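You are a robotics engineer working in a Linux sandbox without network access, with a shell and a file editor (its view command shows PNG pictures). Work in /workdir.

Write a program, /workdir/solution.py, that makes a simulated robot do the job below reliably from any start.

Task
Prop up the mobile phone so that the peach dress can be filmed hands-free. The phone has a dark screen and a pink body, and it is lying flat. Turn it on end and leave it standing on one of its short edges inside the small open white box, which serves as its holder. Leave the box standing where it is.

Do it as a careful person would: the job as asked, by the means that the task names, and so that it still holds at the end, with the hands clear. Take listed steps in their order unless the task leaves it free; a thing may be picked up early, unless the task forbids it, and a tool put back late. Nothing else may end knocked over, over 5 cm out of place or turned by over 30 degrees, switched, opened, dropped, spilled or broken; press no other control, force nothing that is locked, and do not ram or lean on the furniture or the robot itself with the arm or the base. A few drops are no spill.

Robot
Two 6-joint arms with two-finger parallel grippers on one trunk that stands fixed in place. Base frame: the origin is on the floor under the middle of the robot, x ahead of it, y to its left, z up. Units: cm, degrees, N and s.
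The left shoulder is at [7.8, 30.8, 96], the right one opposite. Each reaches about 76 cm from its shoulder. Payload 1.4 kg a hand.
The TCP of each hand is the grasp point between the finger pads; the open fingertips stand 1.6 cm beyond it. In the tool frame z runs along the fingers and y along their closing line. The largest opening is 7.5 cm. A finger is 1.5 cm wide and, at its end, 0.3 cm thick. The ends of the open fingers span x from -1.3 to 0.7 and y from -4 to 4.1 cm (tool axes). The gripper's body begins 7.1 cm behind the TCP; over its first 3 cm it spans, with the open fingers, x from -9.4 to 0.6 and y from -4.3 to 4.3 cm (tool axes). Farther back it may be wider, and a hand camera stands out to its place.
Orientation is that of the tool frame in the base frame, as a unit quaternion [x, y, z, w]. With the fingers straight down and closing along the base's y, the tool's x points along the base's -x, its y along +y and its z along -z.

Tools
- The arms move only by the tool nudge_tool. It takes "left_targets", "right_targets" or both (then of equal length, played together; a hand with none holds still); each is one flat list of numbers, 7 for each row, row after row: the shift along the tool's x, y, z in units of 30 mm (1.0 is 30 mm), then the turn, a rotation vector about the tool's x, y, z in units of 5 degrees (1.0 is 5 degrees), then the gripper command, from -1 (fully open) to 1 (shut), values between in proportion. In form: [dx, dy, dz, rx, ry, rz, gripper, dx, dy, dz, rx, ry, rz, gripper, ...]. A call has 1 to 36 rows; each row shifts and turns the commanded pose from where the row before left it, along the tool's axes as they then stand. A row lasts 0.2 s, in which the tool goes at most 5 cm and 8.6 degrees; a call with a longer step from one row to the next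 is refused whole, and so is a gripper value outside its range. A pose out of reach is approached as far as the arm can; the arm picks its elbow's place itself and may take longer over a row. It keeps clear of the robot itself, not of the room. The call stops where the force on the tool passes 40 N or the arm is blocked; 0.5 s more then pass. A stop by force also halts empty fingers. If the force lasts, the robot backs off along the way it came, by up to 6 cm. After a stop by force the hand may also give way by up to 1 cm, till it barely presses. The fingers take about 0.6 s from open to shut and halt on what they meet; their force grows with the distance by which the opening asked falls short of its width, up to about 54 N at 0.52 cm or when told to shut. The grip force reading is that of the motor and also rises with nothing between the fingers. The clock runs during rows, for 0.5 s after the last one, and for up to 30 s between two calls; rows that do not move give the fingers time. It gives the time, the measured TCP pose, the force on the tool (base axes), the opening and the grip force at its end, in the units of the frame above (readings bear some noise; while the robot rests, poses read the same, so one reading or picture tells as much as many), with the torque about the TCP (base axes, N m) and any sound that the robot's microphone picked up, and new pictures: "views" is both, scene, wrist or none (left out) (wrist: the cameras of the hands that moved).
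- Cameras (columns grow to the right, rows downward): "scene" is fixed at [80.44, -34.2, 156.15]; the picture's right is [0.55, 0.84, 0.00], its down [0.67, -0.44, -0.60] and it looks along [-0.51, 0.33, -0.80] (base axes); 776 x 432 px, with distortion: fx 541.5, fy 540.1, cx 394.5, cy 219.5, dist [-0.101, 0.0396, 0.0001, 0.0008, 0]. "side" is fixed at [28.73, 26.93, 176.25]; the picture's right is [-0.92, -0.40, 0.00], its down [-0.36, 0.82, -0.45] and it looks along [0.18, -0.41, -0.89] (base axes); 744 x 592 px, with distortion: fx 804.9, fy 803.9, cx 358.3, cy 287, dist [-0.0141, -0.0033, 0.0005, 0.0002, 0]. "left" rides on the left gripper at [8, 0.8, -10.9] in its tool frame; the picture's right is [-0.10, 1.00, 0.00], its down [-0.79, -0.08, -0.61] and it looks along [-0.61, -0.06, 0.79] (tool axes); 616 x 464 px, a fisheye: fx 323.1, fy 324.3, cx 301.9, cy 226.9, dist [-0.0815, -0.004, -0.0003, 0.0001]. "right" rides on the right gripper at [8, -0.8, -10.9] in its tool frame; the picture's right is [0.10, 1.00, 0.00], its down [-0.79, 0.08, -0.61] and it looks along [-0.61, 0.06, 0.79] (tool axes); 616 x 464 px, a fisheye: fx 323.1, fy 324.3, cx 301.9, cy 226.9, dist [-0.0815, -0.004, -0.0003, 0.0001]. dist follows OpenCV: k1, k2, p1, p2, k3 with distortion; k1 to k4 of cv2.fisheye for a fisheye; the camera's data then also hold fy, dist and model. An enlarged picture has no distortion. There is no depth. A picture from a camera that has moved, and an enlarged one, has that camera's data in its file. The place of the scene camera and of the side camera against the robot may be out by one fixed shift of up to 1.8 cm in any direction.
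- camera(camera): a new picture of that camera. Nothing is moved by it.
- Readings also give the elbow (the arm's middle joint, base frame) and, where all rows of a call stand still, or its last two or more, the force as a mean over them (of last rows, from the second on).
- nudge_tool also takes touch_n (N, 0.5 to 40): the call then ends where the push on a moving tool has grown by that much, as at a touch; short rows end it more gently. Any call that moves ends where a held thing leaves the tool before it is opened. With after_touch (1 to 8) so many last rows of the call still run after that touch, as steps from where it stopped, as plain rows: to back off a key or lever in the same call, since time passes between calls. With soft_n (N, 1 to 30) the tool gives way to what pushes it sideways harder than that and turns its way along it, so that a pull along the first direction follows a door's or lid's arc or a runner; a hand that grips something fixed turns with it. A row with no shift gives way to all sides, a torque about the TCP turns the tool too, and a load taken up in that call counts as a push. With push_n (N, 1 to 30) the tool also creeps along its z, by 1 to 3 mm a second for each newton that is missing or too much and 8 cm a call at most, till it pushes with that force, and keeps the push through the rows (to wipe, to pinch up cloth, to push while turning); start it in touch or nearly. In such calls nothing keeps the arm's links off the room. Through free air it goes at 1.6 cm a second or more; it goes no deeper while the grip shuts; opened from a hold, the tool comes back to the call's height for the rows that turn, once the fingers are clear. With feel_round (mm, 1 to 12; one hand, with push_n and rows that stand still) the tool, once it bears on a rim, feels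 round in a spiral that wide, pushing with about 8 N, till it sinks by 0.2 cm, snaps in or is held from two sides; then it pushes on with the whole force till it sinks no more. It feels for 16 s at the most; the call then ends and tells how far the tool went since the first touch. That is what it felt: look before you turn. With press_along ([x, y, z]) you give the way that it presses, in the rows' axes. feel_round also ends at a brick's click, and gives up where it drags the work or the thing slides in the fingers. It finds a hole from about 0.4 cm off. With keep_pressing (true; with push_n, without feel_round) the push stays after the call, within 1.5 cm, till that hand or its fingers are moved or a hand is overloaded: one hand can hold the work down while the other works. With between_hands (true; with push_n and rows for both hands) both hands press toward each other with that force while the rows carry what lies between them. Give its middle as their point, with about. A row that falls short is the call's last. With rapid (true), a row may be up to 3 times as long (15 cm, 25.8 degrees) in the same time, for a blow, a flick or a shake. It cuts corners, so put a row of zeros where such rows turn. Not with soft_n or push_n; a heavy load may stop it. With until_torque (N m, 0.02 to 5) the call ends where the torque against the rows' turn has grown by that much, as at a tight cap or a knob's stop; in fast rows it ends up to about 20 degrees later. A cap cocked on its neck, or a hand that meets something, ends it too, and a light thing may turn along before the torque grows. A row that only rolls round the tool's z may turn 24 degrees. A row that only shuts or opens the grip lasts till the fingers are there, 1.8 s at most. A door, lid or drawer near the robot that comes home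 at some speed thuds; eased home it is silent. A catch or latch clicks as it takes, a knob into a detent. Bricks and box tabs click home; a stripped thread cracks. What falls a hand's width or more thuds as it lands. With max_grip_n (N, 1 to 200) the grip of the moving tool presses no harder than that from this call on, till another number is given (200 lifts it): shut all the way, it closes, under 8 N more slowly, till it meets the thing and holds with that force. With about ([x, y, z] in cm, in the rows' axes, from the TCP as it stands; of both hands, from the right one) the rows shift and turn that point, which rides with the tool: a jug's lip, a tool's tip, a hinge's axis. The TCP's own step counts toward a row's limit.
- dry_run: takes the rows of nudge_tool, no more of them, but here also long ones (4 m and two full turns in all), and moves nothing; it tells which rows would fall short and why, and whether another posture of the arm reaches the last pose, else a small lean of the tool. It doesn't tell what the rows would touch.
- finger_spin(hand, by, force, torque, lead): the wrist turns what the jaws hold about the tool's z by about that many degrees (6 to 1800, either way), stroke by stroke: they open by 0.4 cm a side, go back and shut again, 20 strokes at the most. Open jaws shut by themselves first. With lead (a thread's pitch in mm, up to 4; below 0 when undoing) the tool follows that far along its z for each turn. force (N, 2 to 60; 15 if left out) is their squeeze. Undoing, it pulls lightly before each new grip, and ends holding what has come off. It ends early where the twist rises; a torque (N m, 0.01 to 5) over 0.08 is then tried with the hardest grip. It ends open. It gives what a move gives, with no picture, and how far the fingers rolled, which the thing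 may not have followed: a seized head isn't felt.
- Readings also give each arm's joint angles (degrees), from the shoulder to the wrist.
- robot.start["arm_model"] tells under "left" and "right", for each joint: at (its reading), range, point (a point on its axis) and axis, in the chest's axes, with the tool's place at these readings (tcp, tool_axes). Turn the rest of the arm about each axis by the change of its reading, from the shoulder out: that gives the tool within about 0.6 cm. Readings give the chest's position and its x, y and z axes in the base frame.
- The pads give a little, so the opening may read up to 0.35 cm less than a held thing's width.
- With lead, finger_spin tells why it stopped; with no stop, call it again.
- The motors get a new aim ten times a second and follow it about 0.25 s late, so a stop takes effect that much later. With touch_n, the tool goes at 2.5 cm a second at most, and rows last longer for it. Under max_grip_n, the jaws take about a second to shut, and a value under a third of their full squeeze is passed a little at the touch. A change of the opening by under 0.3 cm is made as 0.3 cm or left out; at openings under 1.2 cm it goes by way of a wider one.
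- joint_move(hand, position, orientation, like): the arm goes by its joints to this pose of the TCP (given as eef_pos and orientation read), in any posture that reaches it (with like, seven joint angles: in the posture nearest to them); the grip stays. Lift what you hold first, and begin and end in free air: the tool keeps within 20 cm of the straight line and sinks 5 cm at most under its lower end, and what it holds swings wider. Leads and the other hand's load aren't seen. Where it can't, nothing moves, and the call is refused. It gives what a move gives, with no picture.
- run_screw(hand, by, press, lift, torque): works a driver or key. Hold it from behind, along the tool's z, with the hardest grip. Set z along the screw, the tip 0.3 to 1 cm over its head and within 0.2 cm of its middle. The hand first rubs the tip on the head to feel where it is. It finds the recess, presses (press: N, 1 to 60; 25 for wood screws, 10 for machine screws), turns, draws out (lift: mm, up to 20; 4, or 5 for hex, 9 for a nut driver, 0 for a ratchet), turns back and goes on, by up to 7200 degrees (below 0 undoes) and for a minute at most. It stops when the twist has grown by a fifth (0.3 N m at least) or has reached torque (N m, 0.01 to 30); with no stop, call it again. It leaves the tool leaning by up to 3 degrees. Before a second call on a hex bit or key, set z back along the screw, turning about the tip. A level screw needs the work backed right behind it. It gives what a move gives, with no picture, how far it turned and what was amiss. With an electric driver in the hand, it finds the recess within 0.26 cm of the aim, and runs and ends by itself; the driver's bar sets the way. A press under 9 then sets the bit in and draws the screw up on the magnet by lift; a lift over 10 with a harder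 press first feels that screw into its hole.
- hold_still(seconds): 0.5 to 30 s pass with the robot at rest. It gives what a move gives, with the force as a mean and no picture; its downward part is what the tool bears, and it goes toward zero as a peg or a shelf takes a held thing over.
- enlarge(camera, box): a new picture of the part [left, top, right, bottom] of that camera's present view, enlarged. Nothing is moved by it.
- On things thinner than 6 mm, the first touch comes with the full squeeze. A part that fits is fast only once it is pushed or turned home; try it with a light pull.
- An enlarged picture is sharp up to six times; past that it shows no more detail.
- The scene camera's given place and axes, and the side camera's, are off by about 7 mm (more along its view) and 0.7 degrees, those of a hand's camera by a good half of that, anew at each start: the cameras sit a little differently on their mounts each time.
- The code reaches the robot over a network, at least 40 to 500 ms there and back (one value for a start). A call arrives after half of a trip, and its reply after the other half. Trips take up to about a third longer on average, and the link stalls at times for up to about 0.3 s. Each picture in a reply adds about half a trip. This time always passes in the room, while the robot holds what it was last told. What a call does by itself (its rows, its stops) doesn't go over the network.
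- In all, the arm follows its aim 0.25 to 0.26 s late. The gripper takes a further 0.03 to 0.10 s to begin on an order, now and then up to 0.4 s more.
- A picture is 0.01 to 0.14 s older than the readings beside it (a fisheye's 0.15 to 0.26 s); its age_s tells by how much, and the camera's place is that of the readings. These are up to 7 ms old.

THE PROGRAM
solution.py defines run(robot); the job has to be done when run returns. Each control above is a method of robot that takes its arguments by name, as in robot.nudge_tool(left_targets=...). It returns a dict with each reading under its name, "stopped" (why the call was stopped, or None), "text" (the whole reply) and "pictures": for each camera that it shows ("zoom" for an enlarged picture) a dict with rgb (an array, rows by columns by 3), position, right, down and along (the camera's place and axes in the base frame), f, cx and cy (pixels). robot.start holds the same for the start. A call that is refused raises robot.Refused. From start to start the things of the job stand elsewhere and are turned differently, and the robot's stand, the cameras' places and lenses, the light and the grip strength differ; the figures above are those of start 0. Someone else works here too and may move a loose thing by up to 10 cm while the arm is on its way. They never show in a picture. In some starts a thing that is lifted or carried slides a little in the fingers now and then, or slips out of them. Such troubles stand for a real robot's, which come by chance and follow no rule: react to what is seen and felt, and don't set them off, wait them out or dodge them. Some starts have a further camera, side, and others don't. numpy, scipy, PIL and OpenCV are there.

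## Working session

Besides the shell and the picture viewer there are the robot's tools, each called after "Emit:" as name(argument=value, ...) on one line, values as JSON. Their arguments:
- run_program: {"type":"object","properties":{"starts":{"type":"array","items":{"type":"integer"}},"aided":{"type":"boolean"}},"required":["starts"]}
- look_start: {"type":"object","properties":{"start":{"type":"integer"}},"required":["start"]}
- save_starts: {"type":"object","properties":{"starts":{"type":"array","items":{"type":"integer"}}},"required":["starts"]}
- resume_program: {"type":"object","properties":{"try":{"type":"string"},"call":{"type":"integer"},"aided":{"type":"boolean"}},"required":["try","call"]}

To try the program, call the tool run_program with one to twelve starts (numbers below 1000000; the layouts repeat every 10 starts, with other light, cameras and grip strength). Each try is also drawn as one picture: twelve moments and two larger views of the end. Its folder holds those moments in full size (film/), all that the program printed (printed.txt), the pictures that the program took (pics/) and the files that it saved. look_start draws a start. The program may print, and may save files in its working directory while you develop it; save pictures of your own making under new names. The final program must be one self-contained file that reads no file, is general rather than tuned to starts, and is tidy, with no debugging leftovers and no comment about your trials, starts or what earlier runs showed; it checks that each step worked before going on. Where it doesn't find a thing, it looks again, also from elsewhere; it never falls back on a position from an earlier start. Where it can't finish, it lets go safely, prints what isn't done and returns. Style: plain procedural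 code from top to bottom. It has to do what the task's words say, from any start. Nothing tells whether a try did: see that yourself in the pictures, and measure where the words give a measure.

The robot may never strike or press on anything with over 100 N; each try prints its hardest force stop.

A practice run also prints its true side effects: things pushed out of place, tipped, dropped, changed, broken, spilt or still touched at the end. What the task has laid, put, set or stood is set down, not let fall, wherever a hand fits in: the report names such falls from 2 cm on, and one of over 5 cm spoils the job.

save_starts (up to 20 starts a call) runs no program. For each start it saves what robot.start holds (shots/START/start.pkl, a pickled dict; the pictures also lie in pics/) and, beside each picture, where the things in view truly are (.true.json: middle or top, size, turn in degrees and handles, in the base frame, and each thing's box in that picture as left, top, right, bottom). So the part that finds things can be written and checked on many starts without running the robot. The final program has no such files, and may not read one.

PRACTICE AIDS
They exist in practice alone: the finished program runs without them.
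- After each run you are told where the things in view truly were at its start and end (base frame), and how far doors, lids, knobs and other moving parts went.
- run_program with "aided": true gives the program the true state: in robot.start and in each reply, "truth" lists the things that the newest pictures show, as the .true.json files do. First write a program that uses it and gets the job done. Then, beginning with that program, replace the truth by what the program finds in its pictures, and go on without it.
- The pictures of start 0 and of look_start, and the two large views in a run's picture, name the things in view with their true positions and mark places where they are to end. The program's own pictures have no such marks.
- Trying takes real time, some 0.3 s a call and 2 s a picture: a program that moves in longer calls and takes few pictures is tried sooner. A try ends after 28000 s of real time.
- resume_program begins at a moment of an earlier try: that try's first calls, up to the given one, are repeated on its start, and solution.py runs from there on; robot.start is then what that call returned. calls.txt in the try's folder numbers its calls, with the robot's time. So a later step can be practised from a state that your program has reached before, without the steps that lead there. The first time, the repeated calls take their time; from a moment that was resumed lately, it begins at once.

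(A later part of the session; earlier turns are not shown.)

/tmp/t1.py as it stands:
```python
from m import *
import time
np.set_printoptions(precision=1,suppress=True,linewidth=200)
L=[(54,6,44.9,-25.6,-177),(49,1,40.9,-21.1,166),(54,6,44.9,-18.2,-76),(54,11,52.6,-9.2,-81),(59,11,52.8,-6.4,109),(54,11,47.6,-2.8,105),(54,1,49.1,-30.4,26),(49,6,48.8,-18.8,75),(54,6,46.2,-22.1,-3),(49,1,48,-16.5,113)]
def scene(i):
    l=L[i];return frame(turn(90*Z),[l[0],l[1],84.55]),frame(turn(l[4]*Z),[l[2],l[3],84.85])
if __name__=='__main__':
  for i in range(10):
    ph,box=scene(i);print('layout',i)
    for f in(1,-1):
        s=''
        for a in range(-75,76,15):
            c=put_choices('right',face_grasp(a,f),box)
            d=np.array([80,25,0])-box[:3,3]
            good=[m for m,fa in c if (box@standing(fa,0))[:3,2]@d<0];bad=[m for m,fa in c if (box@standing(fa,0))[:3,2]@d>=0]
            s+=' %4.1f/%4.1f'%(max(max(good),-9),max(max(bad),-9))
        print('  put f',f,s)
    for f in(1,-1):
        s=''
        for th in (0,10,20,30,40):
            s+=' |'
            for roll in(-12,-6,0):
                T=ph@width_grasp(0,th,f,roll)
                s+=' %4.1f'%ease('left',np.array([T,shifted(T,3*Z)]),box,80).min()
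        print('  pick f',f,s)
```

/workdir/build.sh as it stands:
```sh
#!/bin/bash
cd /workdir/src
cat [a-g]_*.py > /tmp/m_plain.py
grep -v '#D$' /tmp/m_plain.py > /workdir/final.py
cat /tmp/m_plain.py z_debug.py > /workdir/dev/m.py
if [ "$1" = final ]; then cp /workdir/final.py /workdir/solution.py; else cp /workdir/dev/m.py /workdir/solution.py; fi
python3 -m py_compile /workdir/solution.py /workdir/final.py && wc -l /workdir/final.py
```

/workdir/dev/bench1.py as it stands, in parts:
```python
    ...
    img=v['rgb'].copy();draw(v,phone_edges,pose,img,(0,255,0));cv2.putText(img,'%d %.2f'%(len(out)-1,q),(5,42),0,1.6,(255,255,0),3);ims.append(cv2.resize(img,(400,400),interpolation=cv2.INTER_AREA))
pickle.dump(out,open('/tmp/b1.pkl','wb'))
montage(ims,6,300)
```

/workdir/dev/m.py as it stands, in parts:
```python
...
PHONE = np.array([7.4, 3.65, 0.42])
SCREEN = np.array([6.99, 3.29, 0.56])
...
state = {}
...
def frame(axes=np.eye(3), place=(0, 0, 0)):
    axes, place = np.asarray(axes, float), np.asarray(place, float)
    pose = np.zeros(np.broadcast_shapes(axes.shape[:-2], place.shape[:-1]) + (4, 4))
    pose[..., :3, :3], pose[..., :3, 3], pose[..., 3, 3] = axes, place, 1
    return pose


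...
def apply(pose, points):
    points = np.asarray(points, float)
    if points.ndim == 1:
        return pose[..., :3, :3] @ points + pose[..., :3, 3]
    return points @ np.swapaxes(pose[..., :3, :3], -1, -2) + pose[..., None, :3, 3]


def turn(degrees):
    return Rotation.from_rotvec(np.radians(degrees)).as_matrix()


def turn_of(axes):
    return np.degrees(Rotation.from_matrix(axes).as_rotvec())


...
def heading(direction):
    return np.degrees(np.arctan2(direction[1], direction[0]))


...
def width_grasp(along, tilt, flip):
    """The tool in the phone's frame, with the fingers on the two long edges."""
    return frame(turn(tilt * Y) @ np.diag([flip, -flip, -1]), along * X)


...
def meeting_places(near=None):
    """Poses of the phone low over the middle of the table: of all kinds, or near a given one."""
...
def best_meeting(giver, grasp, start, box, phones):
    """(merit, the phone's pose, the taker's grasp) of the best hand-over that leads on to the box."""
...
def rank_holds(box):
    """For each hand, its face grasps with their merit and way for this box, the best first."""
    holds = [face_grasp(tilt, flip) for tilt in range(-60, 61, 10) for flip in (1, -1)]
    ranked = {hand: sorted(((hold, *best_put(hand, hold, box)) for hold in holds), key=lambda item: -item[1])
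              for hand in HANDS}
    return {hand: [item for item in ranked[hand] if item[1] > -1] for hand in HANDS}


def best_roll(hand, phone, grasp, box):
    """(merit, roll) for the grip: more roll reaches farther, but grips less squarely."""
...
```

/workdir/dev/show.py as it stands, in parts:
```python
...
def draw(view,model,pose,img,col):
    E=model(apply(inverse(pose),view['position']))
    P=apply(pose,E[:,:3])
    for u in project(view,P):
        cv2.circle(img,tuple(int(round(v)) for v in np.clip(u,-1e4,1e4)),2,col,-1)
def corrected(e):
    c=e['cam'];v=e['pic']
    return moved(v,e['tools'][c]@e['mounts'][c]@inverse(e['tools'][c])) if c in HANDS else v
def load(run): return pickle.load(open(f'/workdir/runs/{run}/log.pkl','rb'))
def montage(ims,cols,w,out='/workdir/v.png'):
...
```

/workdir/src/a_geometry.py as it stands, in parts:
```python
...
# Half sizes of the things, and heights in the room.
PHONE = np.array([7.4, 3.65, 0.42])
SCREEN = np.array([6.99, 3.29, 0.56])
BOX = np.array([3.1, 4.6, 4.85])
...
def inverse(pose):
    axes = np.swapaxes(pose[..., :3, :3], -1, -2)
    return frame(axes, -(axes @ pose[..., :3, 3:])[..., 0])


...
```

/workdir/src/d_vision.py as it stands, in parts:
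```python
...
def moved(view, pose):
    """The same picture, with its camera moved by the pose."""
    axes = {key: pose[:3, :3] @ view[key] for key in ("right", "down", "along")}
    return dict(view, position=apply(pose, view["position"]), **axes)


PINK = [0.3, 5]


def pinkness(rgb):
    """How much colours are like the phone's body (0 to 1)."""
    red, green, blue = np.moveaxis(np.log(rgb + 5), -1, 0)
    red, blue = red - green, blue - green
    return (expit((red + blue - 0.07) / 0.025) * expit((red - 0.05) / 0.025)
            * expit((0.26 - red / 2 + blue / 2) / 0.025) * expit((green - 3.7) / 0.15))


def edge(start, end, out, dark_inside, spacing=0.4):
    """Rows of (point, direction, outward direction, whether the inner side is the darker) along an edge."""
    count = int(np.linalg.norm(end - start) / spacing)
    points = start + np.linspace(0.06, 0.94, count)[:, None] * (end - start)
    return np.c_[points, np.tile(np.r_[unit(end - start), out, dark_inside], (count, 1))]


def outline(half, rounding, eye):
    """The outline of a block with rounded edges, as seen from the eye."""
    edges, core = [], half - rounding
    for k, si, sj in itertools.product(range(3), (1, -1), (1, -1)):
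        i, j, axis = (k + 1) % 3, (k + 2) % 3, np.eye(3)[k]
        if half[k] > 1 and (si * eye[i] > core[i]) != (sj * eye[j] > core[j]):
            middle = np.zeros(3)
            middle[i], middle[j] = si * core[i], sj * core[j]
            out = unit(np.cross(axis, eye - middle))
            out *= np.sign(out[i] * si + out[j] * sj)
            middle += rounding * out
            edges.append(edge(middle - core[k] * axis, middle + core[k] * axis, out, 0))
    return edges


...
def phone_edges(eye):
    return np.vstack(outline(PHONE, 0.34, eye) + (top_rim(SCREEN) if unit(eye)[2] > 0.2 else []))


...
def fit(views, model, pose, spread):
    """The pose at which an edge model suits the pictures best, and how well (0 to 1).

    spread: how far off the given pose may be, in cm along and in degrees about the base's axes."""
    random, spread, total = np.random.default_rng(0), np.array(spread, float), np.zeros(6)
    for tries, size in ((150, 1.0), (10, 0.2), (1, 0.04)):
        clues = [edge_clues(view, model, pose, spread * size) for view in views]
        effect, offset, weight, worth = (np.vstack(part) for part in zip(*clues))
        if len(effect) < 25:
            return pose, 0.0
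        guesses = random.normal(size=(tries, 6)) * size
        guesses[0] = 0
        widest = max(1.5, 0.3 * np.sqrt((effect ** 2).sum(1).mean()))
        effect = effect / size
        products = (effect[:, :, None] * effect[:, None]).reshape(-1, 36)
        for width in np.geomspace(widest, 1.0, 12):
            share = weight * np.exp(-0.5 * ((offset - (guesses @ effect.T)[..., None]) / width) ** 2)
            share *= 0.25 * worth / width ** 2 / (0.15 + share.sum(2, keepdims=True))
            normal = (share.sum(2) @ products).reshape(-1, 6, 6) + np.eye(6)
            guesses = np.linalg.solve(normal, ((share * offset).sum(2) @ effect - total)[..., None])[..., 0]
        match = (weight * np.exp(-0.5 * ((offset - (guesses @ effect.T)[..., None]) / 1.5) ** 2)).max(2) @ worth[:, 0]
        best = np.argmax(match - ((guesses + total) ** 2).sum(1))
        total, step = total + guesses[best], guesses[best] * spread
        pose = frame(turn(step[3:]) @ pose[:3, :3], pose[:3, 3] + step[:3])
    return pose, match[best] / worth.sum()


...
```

View /workdir/v.png

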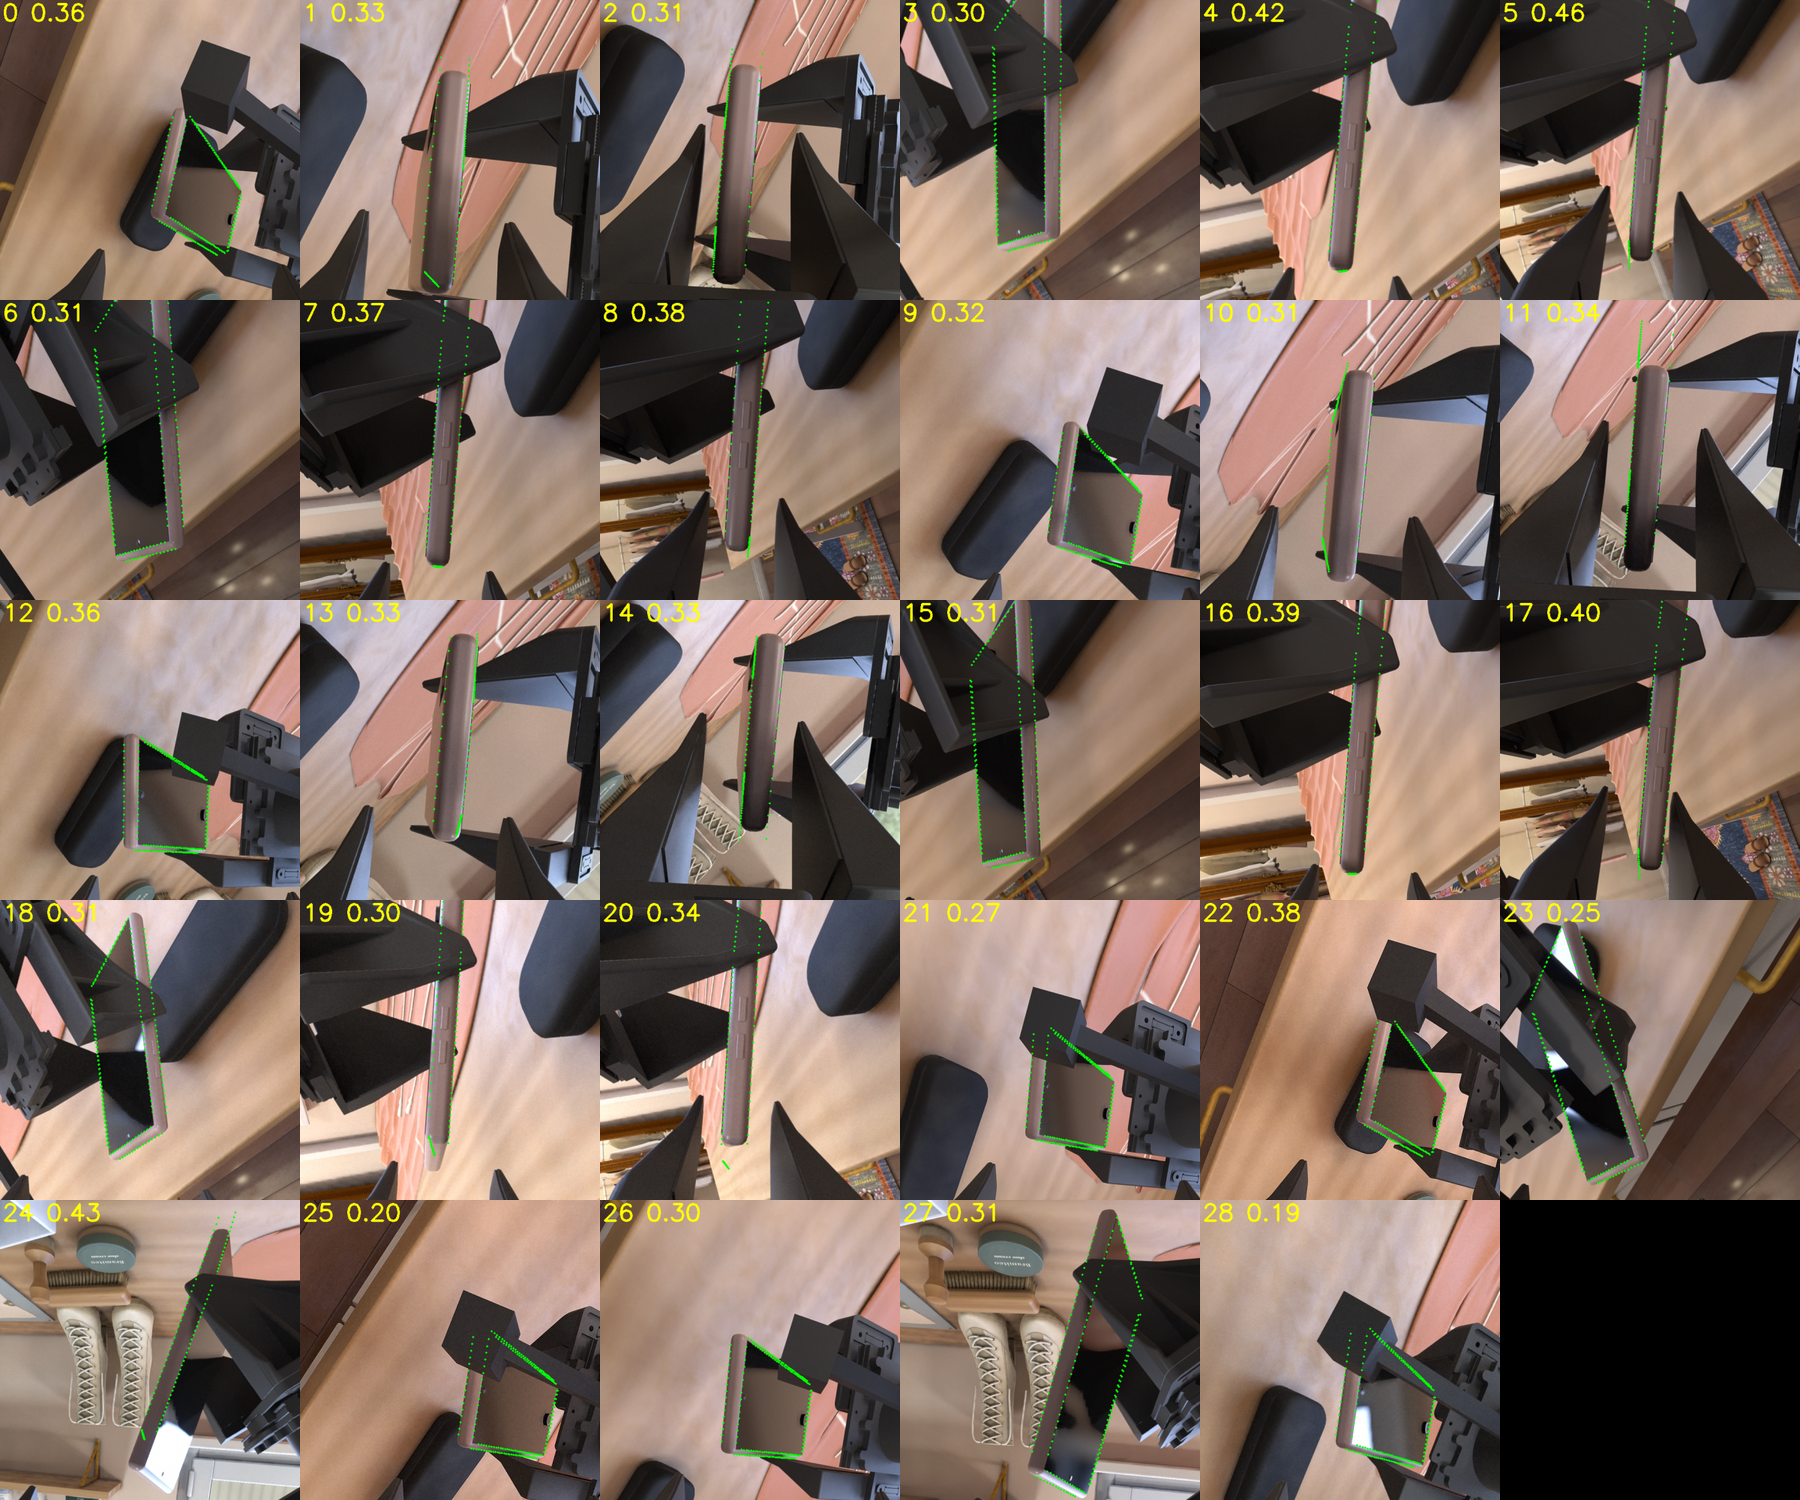

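```bash
cd /workdir && python3 - <<'E'
p='src/d_vision.py';s=open(p).read()
s=s.replace("count = int(np.linalg.norm(end - start) / spacing)","count = max(int(np.linalg.norm(end - start) / spacing), 4)")
s=s.replace("if half[k] > 1 and (si * eye[i]","if (si * eye[i]")
s=s.replace("for tries, size in ((150, 1.0), (10, 0.2), (1, 0.04)):","for tries, size in STAGES:")
s=s.replace("PINK = [0.3, 5]\n","PINK = [0.3, 5]\nSTAGES = ((150, 1.0), (10, 0.2), (1, 0.04))\n")
open(p,'w').write(s)
E
./build.sh && cat > dev/bench2.py <<'E'
from show import *
import m,time
C=pickle.load(open('/tmp/b1.pkl','rb'))
r,n,v,g,p=C[24];C[24]=(r,n,v,g,frame(turn([1,-8,2])@g[:3,:3],g[:3,3]+[-2,.9,3]))
out=[];ims=[];rng=np.random.default_rng(1)
for r,n,v,g,p in C:
    res=[fit([v],phone_edges,frame(turn(rng.normal(size=3)*1*(k>0))@p[:3,:3],p[:3,3]+rng.normal(size=3)*.5*(k>0)),[1.2]*3+[3]*3) for k in range(5)]
    pose,q=max(res,key=lambda x:x[1])
    out.append((r,n,v,g,pose));print(len(out)-1,'%.2f'%q,pose[:3,3]-g[:3,3],turn_of(pose[:3,:3]@g[:3,:3].T),end=' | ')
    if len(out)-1 in (1,2,10,11,19,20,24,25,27,28,7,8):
        img=v['rgb'].copy();draw(v,phone_edges,pose,img,(0,255,0));cv2.putText(img,'%d %.2f'%(len(out)-1,q),(5,42),0,1.6,(255,255,0),3);ims.append(cv2.resize(img,(400,400),interpolation=cv2.INTER_AREA))
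pickle.dump(out,open('/tmp/b2.pkl','wb'))
montage(ims,6,270)
E
cd dev && time python3 bench2.py
```

```text
915 /workdir/final.py
0 0.35 [0.3  1.13 1.36] [4.07 0.38 1.95] | 1 0.36 [-1.87 -0.35  1.6 ] [ 0.97 -6.1   2.43] | 2 0.32 [-2.29 -1.06  1.62] [ 0.54 -5.09  1.71] | 3 0.31 [ 0.2  -0.05 -0.42] [ 0.93  4.55 -1.74] | 4 0.42 [ 0.39  0.09 -0.16] [ 0.94 -0.13 -0.65] | 5 0.45 [0.36 0.59 0.01] [2.91 0.1  2.11] | 6 0.31 [-0.72 -0.78  0.04] [ 0.98 -0.13  0.02] | 7 0.37 [ 1.16  1.47 -0.18] [ 2.86 -1.63 -1.35] | 8 0.40 [ 0.46 -1.79  0.31] [-1.85  0.85  4.32] | 9 0.32 [-0.17  0.65  1.29] [ 0.21 -0.27 -1.7 ] | 10 0.32 [-2.05 -0.26  0.34] [ 0.94  0.35 -0.38] | 11 0.33 [-2.78  0.3   0.05] [0.49 1.58 2.04] | 12 0.35 [ 0.27 -0.91 -1.61] [-3.41  6.11  2.48] | 13 0.37 [-1.17  1.25  0.21] [ 1.1  -3.98  4.38] | 14 0.32 [-1.71  1.47 -0.09] [ 0.25 -2.32  0.89] | 15 0.31 [0.01 1.77 0.56] [3.59 2.06 0.03] | 16 0.40 [ 0.2   0.97 -0.28] [ 4.14 -0.77  0.43] | 17 0.39 [-0.34 -0.08 -0.19] [1.09 1.09 3.08] | 18 0.30 [-0.81  0.76 -0.8 ] [1.73 4.73 1.07] | 19 0.30 [ 1.89  0.93 -0.77] [-6.68  0.82 -2.33] | 20 0.35 [ 1.28  1.34 -0.13] [ 1.49 -1.58 -1.72] | 21 0.25 [-0.2   0.29 -1.67] [1.03 4.83 2.74] | 22 0.37 [0.52 1.25 1.32] [4.2  0.67 1.61] | 23 0.25 [-1.12  0.88  3.36] [ 0.64 -8.72  2.25] | 24 0.26 [-1.88  1.21  2.82] [ 0.7  -7.6   3.28] | 25 0.21 [0.58 1.4  1.6 ] [4.27 0.02 2.04] | 26 0.30 [-0.06 -0.55 -1.07] [-0.53  5.18  1.75] | 27 0.30 [-2.14  0.87  3.06] [ 0.94 -7.46  1.73] | 28 0.18 [-0.45  0.16  1.18] [ 0.26  1.35 -0.91] | 
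real	0m6.311s
user	0m10.261s
sys	0m0.104s
```

View /workdir/v.png

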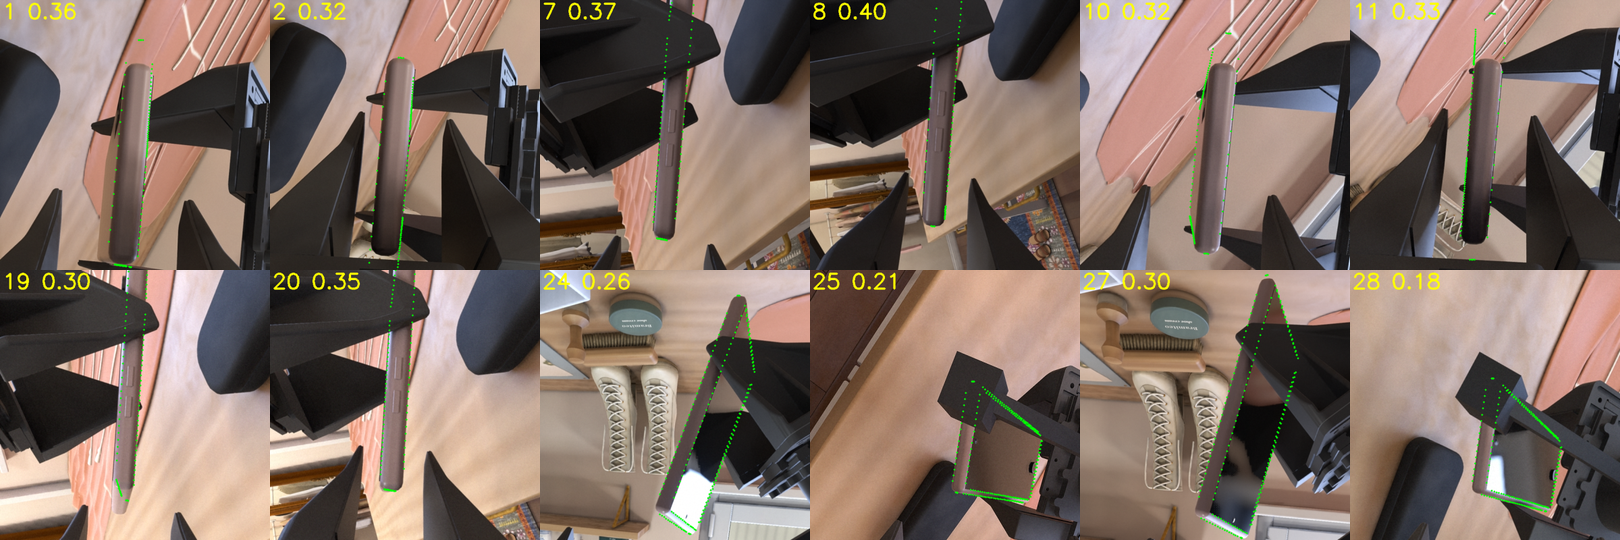

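```bash
cd /workdir/dev && cat > bench3.py <<'E'
from show import *
import m,time
C=pickle.load(open('/tmp/b2.pkl','rb'))
peeks=[0,3,6,9,12,15,18,21,22,23,24,25,26,27,28]
def trial(pink,stages,spread,N=8):
    m.PINK=pink;m.STAGES=stages;rng=np.random.default_rng(2);bad=[];t=time.time();qs=[];qb=[]
    for i in peeks:
        r,n,v,g,p=C[i];b=0
        for k in range(N):
            s=frame(turn(rng.normal(size=3)*3.5)@p[:3,:3],p[:3,3]+rng.normal(size=3)*1.4)
            pose,q=fit([v],phone_edges,s,spread)
            ok=np.linalg.norm(apply(pose,5.5*X)-apply(p,5.5*X))<0.8 and np.linalg.norm(turn_of(pose[:3,:3]@p[:3,:3].T))<4
            b+=not ok;(qs if ok else qb).append(q)
        bad.append(b)
    print(pink,stages,spread,bad,sum(bad),'%.2fs'%((time.time()-t)/N/len(peeks)),np.percentile(qs,[0,10,50]),np.percentile(qb,[50,90,100]) if qb else '')
if __name__=='__main__':
  S=((150,1.),(10,.2),(1,.04));sp=[2]*3+[5]*3
  trial(None,S,sp);trial([.3,5],S,sp);trial([.15,10],S,sp);trial([.5,5],S,sp)
  trial([.3,5],((400,1.),(10,.2),(1,.04)),sp);trial([.3,5],((150,1.),(80,.5),(10,.15),(1,.04)),sp)
E
python3 bench3.py
```

```text
None ((150, 1.0), (10, 0.2), (1, 0.04)) [2, 2, 2, 5, 5, 5] [3, 0, 0, 1, 0, 1, 1, 1, 3, 2, 2, 7, 2, 0, 8] 31 0.05s [0.37 0.43 0.55] [0.42 0.47 0.57]
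[0.3, 5] ((150, 1.0), (10, 0.2), (1, 0.04)) [2, 2, 2, 5, 5, 5] [1, 0, 0, 0, 1, 1, 0, 1, 2, 0, 1, 8, 1, 0, 7] 23 0.05s [0.17 0.25 0.3 ] [0.18 0.25 0.28]
[0.15, 10] ((150, 1.0), (10, 0.2), (1, 0.04)) [2, 2, 2, 5, 5, 5] [0, 0, 0, 0, 1, 1, 0, 0, 1, 0, 2, 8, 1, 1, 6] 21 0.05s [0.14 0.19 0.26] [0.15 0.23 0.24]
[0.5, 5] ((150, 1.0), (10, 0.2), (1, 0.04)) [2, 2, 2, 5, 5, 5] [1, 0, 0, 0, 0, 0, 1, 2, 3, 0, 0, 6, 1, 0, 8] 22 0.05s [0.24 0.3  0.37] [0.25 0.3  0.38]
[0.3, 5] ((400, 1.0), (10, 0.2), (1, 0.04)) [2, 2, 2, 5, 5, 5] [0, 0, 0, 0, 0, 0, 0, 0, 1, 1, 0, 7, 0, 0, 7] 16 0.11s [0.18 0.25 0.3 ] [0.18 0.2  0.21]
[0.3, 5] ((150, 1.0), (80, 0.5), (10, 0.15), (1, 0.04)) [2, 2, 2, 5, 5, 5] [0, 0, 0, 0, 0, 1, 0, 0, 1, 0, 0, 5, 0, 0, 6] 13 0.08s [0.17 0.25 0.3 ] [0.19 0.24 0.29]
```

```bash
cd /workdir/dev && cat /tmp/t6.py; cat > plan1.py <<'E'
from m import *
import m,time,json,glob
np.set_printoptions(precision=1,suppress=True,linewidth=220)
LAY=[(54,6,44.9,-25.6,-177),(49,1,40.9,-21.1,166),(54,6,44.9,-18.2,-76),(54,11,52.6,-9.2,-81),(59,11,52.8,-6.4,109),(54,11,47.6,-2.8,105),(54,1,49.1,-30.4,26),(49,6,48.8,-18.8,75),(54,6,46.2,-22.1,-3),(49,1,48,-16.5,113)]
def truth(s):
    j=json.load(open(glob.glob(f'/workdir/shots/{s}/pics/*scene.true.json')[0]));j=j if isinstance(j,list) else j.get('things',j)
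    return {x['name']:x for x in j}
def layout(k):
    t=truth(k);p,b=t['phone'],t['small gift box']
    phone=frame(turn(p['yaw']*Z),p['centre']);
    if phone[1,0]<0: phone=phone@frame(turn(180*Z))
    if abs(phone[1,0])<.7: phone=phone@frame(turn(90*Z));phone=phone@frame(turn(180*(phone[1,0]<0)*Z))
    box=frame(turn(LAY[k][4]*Z),[*LAY[k][2:4],84.85])
    state.update(dress=np.array([80,25,80]),front=max(phone[0,3]-8,44));state['holds']=rank_holds(box)
    return phone,box
if __name__=='__main__':
  for k in range(10):
    phone,box=layout(k);M=meeting_places();print(k,phone[:3,3],heading(phone[:3,0]).round())
    for flip in (1,-1):
      o=''
      for tilt in (-30,-15,0,10,20,30):
        g=width_grasp(-3,tilt,flip);mer,roll=best_roll('left',phone,g,box)
        if mer>-3:
            mm,mp,h=best_meeting('left',g,phone@g,box,M)
            o+=' | t%d r%d p%.1f m%.1f h%d'%(tilt,roll,mer+roll/6,mm,heading(-h[:3,2]) if h is not None else 0)
      print('   ',flip,o)
E
time python3 plan1.py
```

```text
import sys;sys.path.insert(0,'/workdir/dev')
from t1 import *
state['dress']=np.array([80,25,80.])
def desc(G): 
    return 'x%.1f th%.0f f%d'%(G[0,3],np.degrees(np.arcsin(-G[0,2])),np.sign(G[0,0]))
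for i in range(10):
    ph,box=scene(i);t=time.time();state["holds"]=rank_holds(box);state["front"]=max(ph[0,3]-8,44);t1=time.time()
    m,h,G=best_pick(ph,box);t2=time.time()
    m2,P,H=best_meeting(h,G,ph@G,box,meeting_places(best_meeting(h,G,ph@G,box,meeting_places())[1]))
    m3,way=best_put(OTHER[h],H,box)
    T=P@G;state['now']={h+'_eef_pos':T[:3,3],h+'_orientation':Rotation.from_matrix(T[:3,:3]).as_quat()}
    W=best_watch(h,box[:3,3]+7*Z,box[:3,0],box,[box@standing(way,k)@H for k in(0,13)]+[P@H])
    print(i,'%.1f %s %s'%(m,h,desc(G)),np.array(best_roll(h,ph,G,box)),'| %.1f'%m2,P[:3,3],P[:3,2],'a%.0f f%d'%(heading(-H[:3,2]),H[2,1]),'gap %.1f %.1f'%(gap(arm_balls(h,P@G),arm_balls(OTHER[h],P@H,AJAR)),gap(arm_balls(h,P@G),arm_balls(OTHER[h],peeking(P,H)))),'| %.1f'%m3,way,(box@standing(way,0))[:3,2]@(state['dress']-box[:3,3])<0,'W',W[:3,3],joints(h,W)[1].round(),'%.1f'%(t2-t1))
0 [54.   6.  84.6] 90.0
    1  | t10 r18 p2.7 m1.0 h40 | t20 r15 p4.0 m1.1 h40 | t30 r8 p3.4 m0.9 h40
    -1  | t20 r0 p-1.9 m-1.5 h-40 | t30 r0 p-0.7 m-2.8 h-29
1 [49.   1.  84.6] 90.0
    1  | t10 r18 p4.0 m1.8 h29 | t20 r12 p4.0 m1.7 h29 | t30 r4 p4.0 m1.3 h40
    -1 
2 [54.   6.  84.6] 90.0
    1  | t10 r18 p2.7 m1.3 h-40 | t20 r15 p4.0 m1.1 h40 | t30 r8 p3.4 m0.1 h59
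    -1  | t20 r0 p-1.9 m-0.4 h-29 | t30 r0 p-0.7 m-2.0 h-29
3 [54.  11.  84.6] 90.0
    1  | t0 r18 p3.4 m1.2 h-40 | t10 r15 p4.0 m1.2 h-40 | t20 r8 p3.5 m0.8 h40 | t30 r4 p3.5 m-0.0 h59
    -1  | t10 r0 p-1.6 m1.4 h-40 | t20 r0 p-0.0 m-0.6 h-40 | t30 r0 p1.4 m-2.4 h-40
4 [59.  11.  84.6] 90.0
    1  | t20 r18 p2.5 m0.6 h-50 | t30 r18 p4.0 m-0.1 h59
    -1  | t0 r15 p-0.1 m1.6 h-50 | t10 r12 p0.8 m1.3 h-40 | t20 r12 p1.7 m-0.6 h-40 | t30 r12 p2.3 m-2.4 h-40
5 [54.  11.  84.6] 90.0
    1  | t10 r8 p0.5 m1.2 h-40 | t20 r8 p2.5 m1.0 h40 | t30 r4 p3.5 m-0.0 h59
    -1  | t10 r0 p-1.6 m1.3 h-40 | t20 r0 p-0.0 m-0.6 h-40 | t30 r0 p1.4 m-2.4 h-40
6 [54.   1.  84.6] 90.0
    1  | t20 r18 p2.0 m1.5 h29 | t30 r15 p4.0 m1.3 h40
    -1  | t30 r0 p-2.5 m-2.5 h-29
7 [49.   6.  84.6] 90.0
    1  | t0 r18 p4.0 m1.3 h-40 | t10 r8 p3.4 m1.3 h-40 | t20 r4 p4.0 m1.5 h50 | t30 r0 p4.0 m-0.0 h59
    -1  | t20 r0 p-2.8 m-0.5 h-29 | t30 r0 p-1.5 m-2.1 h-29
8 [54.   6.  84.6] 90.0
    1  | t10 r18 p2.7 m1.2 h29 | t20 r15 p4.0 m1.3 h29 | t30 r8 p3.4 m1.0 h40
    -1  | t20 r0 p-1.9 m-0.7 h-29 | t30 r0 p-0.7 m-2.2 h-29
9 [49.   1.  84.6] 90.0
    1  | t10 r18 p3.9 m1.4 h-40 | t20 r12 p4.0 m1.7 h40 | t30 r4 p4.0 m0.2 h59
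    -1 
real	0m4.390s
user	0m4.431s
sys	0m0.144s
```

```bash
cd /workdir && sed -i 's/^STAGES = .*/STAGES = ((300, 1.0), (60, 0.4), (10, 0.15), (1, 0.04))\nROUND = 0.34/; s/outline(PHONE, 0.34, eye)/outline(PHONE, ROUND, eye)/' src/d_vision.py && ./build.sh && cd dev && cat > cal1.py <<'E'
from show import *
import m
C=pickle.load(open('/tmp/b2.pkl','rb'))
G=[]
for r,i in (('013_start14',19),('013_start6',18),('013_start20',20),('013_start21',19),('013_start4',18),('013_start4',8),('013_start20',9),('013_start6',7)):
    e=load(r)[i];G.append((corrected(e),e['fits'][0]['pose']))
edgeon=[(C[i][2],frame(C[i][4][:3,:3],(C[i][4][:3,3]+C[i][3][:3,3])/2)) for i in (1,2,10,11,13,14)]
side=[(C[i][2],C[i][4]) for i in (4,7,16,17,20)]
peek=[(C[i][2],C[i][4]) for i in (0,3,6,9,12,15,18,26,27)]
m.STAGES=((60,1.),(10,.25),(1,.05))
def score(S,sp): return np.mean([fit([v],phone_edges,p,sp)[1] for v,p in S])
for h,rd,sz in [(.42,.34,.56),(.475,.34,.56),(.475,.42,.56),(.475,.42,.5),(.475,.47,.5),(.5,.42,.52),(.5,.48,.56),(.54,.42,.58),(.54,.5,.58),(.58,.45,.6),(.45,.42,.52),(.45,.42,.6)]:
    m.PHONE[2]=h;m.ROUND=rd;m.SCREEN[2]=sz
    print(h,rd,sz,'giver %.3f peek %.3f edge %.3f side %.3f'%(score(G,[.4]*3+[1.5]*3),score(peek,[.4]*3+[1.5]*3),score(edgeon,[.8]*3+[2]*3),score(side,[.5]*3+[2]*3)))
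E
python3 cal1.py
```

```text
916 /workdir/final.py
0.42 0.34 0.56 giver 0.389 peek 0.318 edge 0.327 side 0.386
0.475 0.34 0.56 giver 0.404 peek 0.336 edge 0.342 side 0.389
0.475 0.42 0.56 giver 0.404 peek 0.330 edge 0.346 side 0.384
0.475 0.42 0.5 giver 0.387 peek 0.318 edge 0.346 side 0.384
0.475 0.47 0.5 giver 0.380 peek 0.303 edge 0.347 side 0.385
0.5 0.42 0.52 giver 0.404 peek 0.340 edge 0.351 side 0.385
0.5 0.48 0.56 giver 0.404 peek 0.330 edge 0.351 side 0.384
0.54 0.42 0.58 giver 0.398 peek 0.323 edge 0.349 side 0.378
0.54 0.5 0.58 giver 0.409 peek 0.332 edge 0.361 side 0.385
0.58 0.45 0.6 giver 0.376 peek 0.299 edge 0.323 side 0.377
0.45 0.42 0.52 giver 0.383 peek 0.306 edge 0.333 side 0.383
0.45 0.42 0.6 giver 0.373 peek 0.312 edge 0.333 side 0.383
```

```bash
cd /workdir/dev && cat >> cal1.py <<'E'
E
sed -i 's/^for h,rd,sz in .*/for h,rd,sz,sx,sy in [(.5,.42,.54,6.99,3.29),(.5,.4,.56,6.99,3.29),(.5,.42,.58,6.99,3.29),(.5,.45,.55,6.99,3.29),(.5,.38,.53,6.99,3.29),(.52,.45,.57,6.99,3.29),(.52,.42,.55,6.99,3.29),(.5,.42,.55,7.03,3.29),(.5,.42,.55,6.95,3.29),(.5,.42,.55,6.99,3.25),(.5,.42,.55,6.99,3.33)]:/; s/m.SCREEN\[2\]=sz/m.SCREEN[:]=sx,sy,sz/; s/print(h,rd,sz,/print(h,rd,sz,sx,sy,/' cal1.py && python3 cal1.py
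```

```text
0.5 0.42 0.54 6.99 3.29 giver 0.408 peek 0.339 edge 0.351 side 0.385
0.5 0.4 0.56 6.99 3.29 giver 0.408 peek 0.337 edge 0.348 side 0.390
0.5 0.42 0.58 6.99 3.29 giver 0.406 peek 0.331 edge 0.351 side 0.385
0.5 0.45 0.55 6.99 3.29 giver 0.408 peek 0.334 edge 0.348 side 0.386
0.5 0.38 0.53 6.99 3.29 giver 0.405 peek 0.342 edge 0.349 side 0.389
0.52 0.45 0.57 6.99 3.29 giver 0.409 peek 0.334 edge 0.355 side 0.384
0.52 0.42 0.55 6.99 3.29 giver 0.408 peek 0.341 edge 0.353 side 0.384
0.5 0.42 0.55 7.03 3.29 giver 0.404 peek 0.332 edge 0.351 side 0.385
0.5 0.42 0.55 6.95 3.29 giver 0.403 peek 0.337 edge 0.351 side 0.385
0.5 0.42 0.55 6.99 3.25 giver 0.399 peek 0.336 edge 0.351 side 0.385
0.5 0.42 0.55 6.99 3.33 giver 0.404 peek 0.333 edge 0.351 side 0.385
```

```bash
cd /workdir && sed -i 's/PHONE = np.array(\[7.4, 3.65, 0.42\])/PHONE = np.array([7.4, 3.65, 0.5])/; s/SCREEN = np.array(\[6.99, 3.29, 0.56\])/SCREEN = np.array([6.99, 3.29, 0.55])/' src/a_geometry.py && sed -i 's/^ROUND = 0.34/ROUND = 0.42/' src/d_vision.py && ./build.sh && cd dev && cat > bench4.py <<'E'
from show import *
import m,os,time
def groups(runs):
  for r in runs:
    L=load(r);G={}
    for e in L:
        for f in e.get('fits',[]):
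            if 'group' in f: G.setdefault(f['group'],[]).append((e,f))
    for k,(g,items) in enumerate(G.items()):
        views={e['cam']:dict(moved(corrected(e),inverse(f['pose']@inverse(f['rel']))),hides=behind_wall) for e,f in items}
        t={x['name']:x for e,f in items for x in e['truth'] or [] if 'centre' in x and len(x.get('size',[]))==3}
        if 'phone' not in t or 'small gift box' not in t: continue
        b=t['small gift box'];e,f=items[0];B=f['pose']@inverse(f['rel'])
        yaw=b['yaw']+180*(np.cos(np.radians(b['yaw']-heading(B[:3,0])))<0)
        true=apply(inverse(frame(turn(yaw*Z),b['centre'])),t['phone']['centre'])
        yield r,k,views,f,true,b.get('tilt')
if __name__=='__main__':
  runs=[r for r in sorted(os.listdir('/workdir/runs')) if '010'<=r[:3]<='013']
  rng=np.random.default_rng(0)
  for r,k,views,f,true,bt in groups(runs):
    if k not in (0,1,3): continue
    g=f['guess'] if k==0 else f['rel'];g=frame(g[:3,:3],true+rng.normal(size=3)*1.2)
    o='%s %d h%.0f'%(r[1:3]+'/'+r[9:],k,true[2]-2.85)
    for name,cams in (('all',list(views)),('sc',['scene']),('sc+l',['scene','left'])):
        V=[views[c] for c in cams if c in views]
        o+=' | %s'%(name if name!='all' else ''.join(c[:2] for c in views))
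        for pink in (None,[.3,5]):
            m.PINK=pink;p,q=fit(V,phone_edges,g,[1.8]*3+[5]*3);o+=' %.2f %4.1f'%(q,np.linalg.norm(p[:3,3]-true))
    print(o)
E
time python3 bench4.py
```

```text
916 /workdir/final.py
10/0 0 h12 | scsile 0.59  0.1 0.42  0.1 | sc 0.70  0.1 0.47  0.1 | sc+l 0.60  0.1 0.42  0.1
10/0 1 h11 | scsile 0.60  0.1 0.43  0.1 | sc 0.69  0.1 0.45  0.1 | sc+l 0.60  0.1 0.42  0.1
10/0 3 h7 | scsile 0.59  0.1 0.41  0.1 | sc 0.65  0.0 0.43  0.1 | sc+l 0.59  0.1 0.42  0.1
10/13 0 h12 | scsile 0.49  0.1 0.32  0.1 | sc 0.65  0.5 0.54  1.0 | sc+l 0.59  0.1 0.44  0.1
10/13 1 h11 | scsile 0.48  0.1 0.27  2.1 | sc 0.63  2.1 0.47  2.1 | sc+l 0.53  2.8 0.42  2.7
10/13 3 h4 | scsile 0.43  0.1 0.25  1.4 | sc 0.64  0.8 0.51  1.5 | sc+l 0.59  0.1 0.43  1.4
10/15 0 h10 | scsi 0.46  0.2 0.34  0.1 | sc 0.65  0.3 0.51  0.2 | sc+l 0.65  0.3 0.51  0.2
10/15 1 h11 | sc 0.69  0.6 0.54  0.6 | sc 0.69  0.6 0.54  0.6 | sc+l 0.69  0.6 0.54  0.6
10/15 3 h9 | sc 0.67  0.5 0.53  0.4 | sc 0.67  0.5 0.53  0.4 | sc+l 0.67  0.5 0.53  0.4
10/16 0 h11 | sc 0.52  1.6 0.48  0.6 | sc 0.52  1.6 0.48  0.6 | sc+l 0.52  1.6 0.48  0.6
10/16 1 h11 | sc 0.50  1.7 0.47  0.4 | sc 0.50  1.7 0.47  0.4 | sc+l 0.50  1.7 0.47  0.4
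10/16 3 h7 | sc 0.46  1.1 0.44  1.3 | sc 0.46  1.1 0.44  1.3 | sc+l 0.46  1.1 0.44  1.3
10/18 0 h12 | scsile 0.62  0.1 0.38  0.1 | sc 0.73  0.5 0.43  0.5 | sc+l 0.68  0.1 0.45  0.1
10/18 1 h11 | scsile 0.60  0.1 0.37  0.1 | sc 0.72  0.3 0.43  0.2 | sc+l 0.67  0.1 0.45  0.1
10/18 3 h7 | scsile 0.57  0.1 0.34  0.1 | sc 0.68  0.2 0.38  0.2 | sc+l 0.65  0.2 0.42  0.1
10/2 0 h11 | scsile 0.56  0.1 0.38  0.1 | sc 0.59  0.1 0.36  0.3 | sc+l 0.57  0.1 0.39  0.1
10/2 1 h11 | scsile 0.51  0.0 0.35  0.0 | sc 0.56  0.2 0.35  0.1 | sc+l 0.51  0.0 0.35  0.0
10/2 3 h3 | scsile 0.47  0.1 0.28  0.1 | sc 0.48  0.2 0.29  0.1 | sc+l 0.46  0.1 0.30  0.1
10/7 0 h11 | scsile 0.45  0.0 0.38  0.0 | sc 0.51  2.3 0.45  0.1 | sc+l 0.52  0.0 0.45  0.0
10/7 1 h11 | scsile 0.50  0.0 0.39  0.0 | sc 0.60  0.2 0.50  0.3 | sc+l 0.56  0.0 0.46  0.0
10/7 3 h4 | scsile 0.44  0.9 0.31  1.4 | sc 0.53  1.6 0.45  1.4 | sc+l 0.54  1.3 0.41  0.1Traceback (most recent call last):
  File "/workdir/dev/bench4.py", line 28, in <module>
    m.PINK=pink;p,q=fit(V,phone_edges,g,[1.8]*3+[5]*3);o+=' %.2f %4.1f'%(q,np.linalg.norm(p[:3,3]-true))
                    ~~~^^^^^^^^^^^^^^^^^^^^^^^^^^^^^^^
  File "/workdir/dev/m.py", line 465, in fit
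    effect, offset, weight, worth = (np.vstack(part) for part in zip(*clues))
    ^^^^^^^^^^^^^^^^^^^^^^^^^^^^^
ValueError: not enough values to unpack (expected 4, got 0)

real	0m13.745s
user	0m26.416s
sys	0m0.437s
```

```bash
cd /workdir/dev && cat > bench5.py <<'E'
from bench4 import *
rng=np.random.default_rng(0);ims=[]
for r,k,views,f,true,bt in groups(sys.argv[1].split(',')):
    if k not in eval(sys.argv[2]): continue
    g=f['rel'];g=frame(g[:3,:3],true+rng.normal(size=3)*1.)
    p,q=fit(list(views.values()),phone_edges,g,[1.8]*3+[5]*3);print(r,k,q,p[:3,3]-true)
    for c,v in views.items():
        img=v['rgb'].copy();draw(v,phone_edges,p,img,(0,255,0));ims.append(cv2.resize(img,(500,500),interpolation=cv2.INTER_AREA))
        ims.append(cv2.resize(np.dstack([pinkness(cv2.GaussianBlur(v['rgb'].astype(np.float32),(0,0),1.2))*255]*3).astype(np.uint8),(500,500)))
montage(ims,6,290)
E
python3 bench5.py 010_start13,010_start7 '(1,3)'
```

```text
010_start13 1 0.3063301156958799 [-0.1  -0.02 -0.03]
010_start13 3 0.25808546468490773 [ 0.27  0.04 -0.02]
010_start7 1 0.38907504320194186 [ 0.01 -0.02 -0.01]
010_start7 3 0.3078506635290784 [-0.02 -0.04 -0.94]
```

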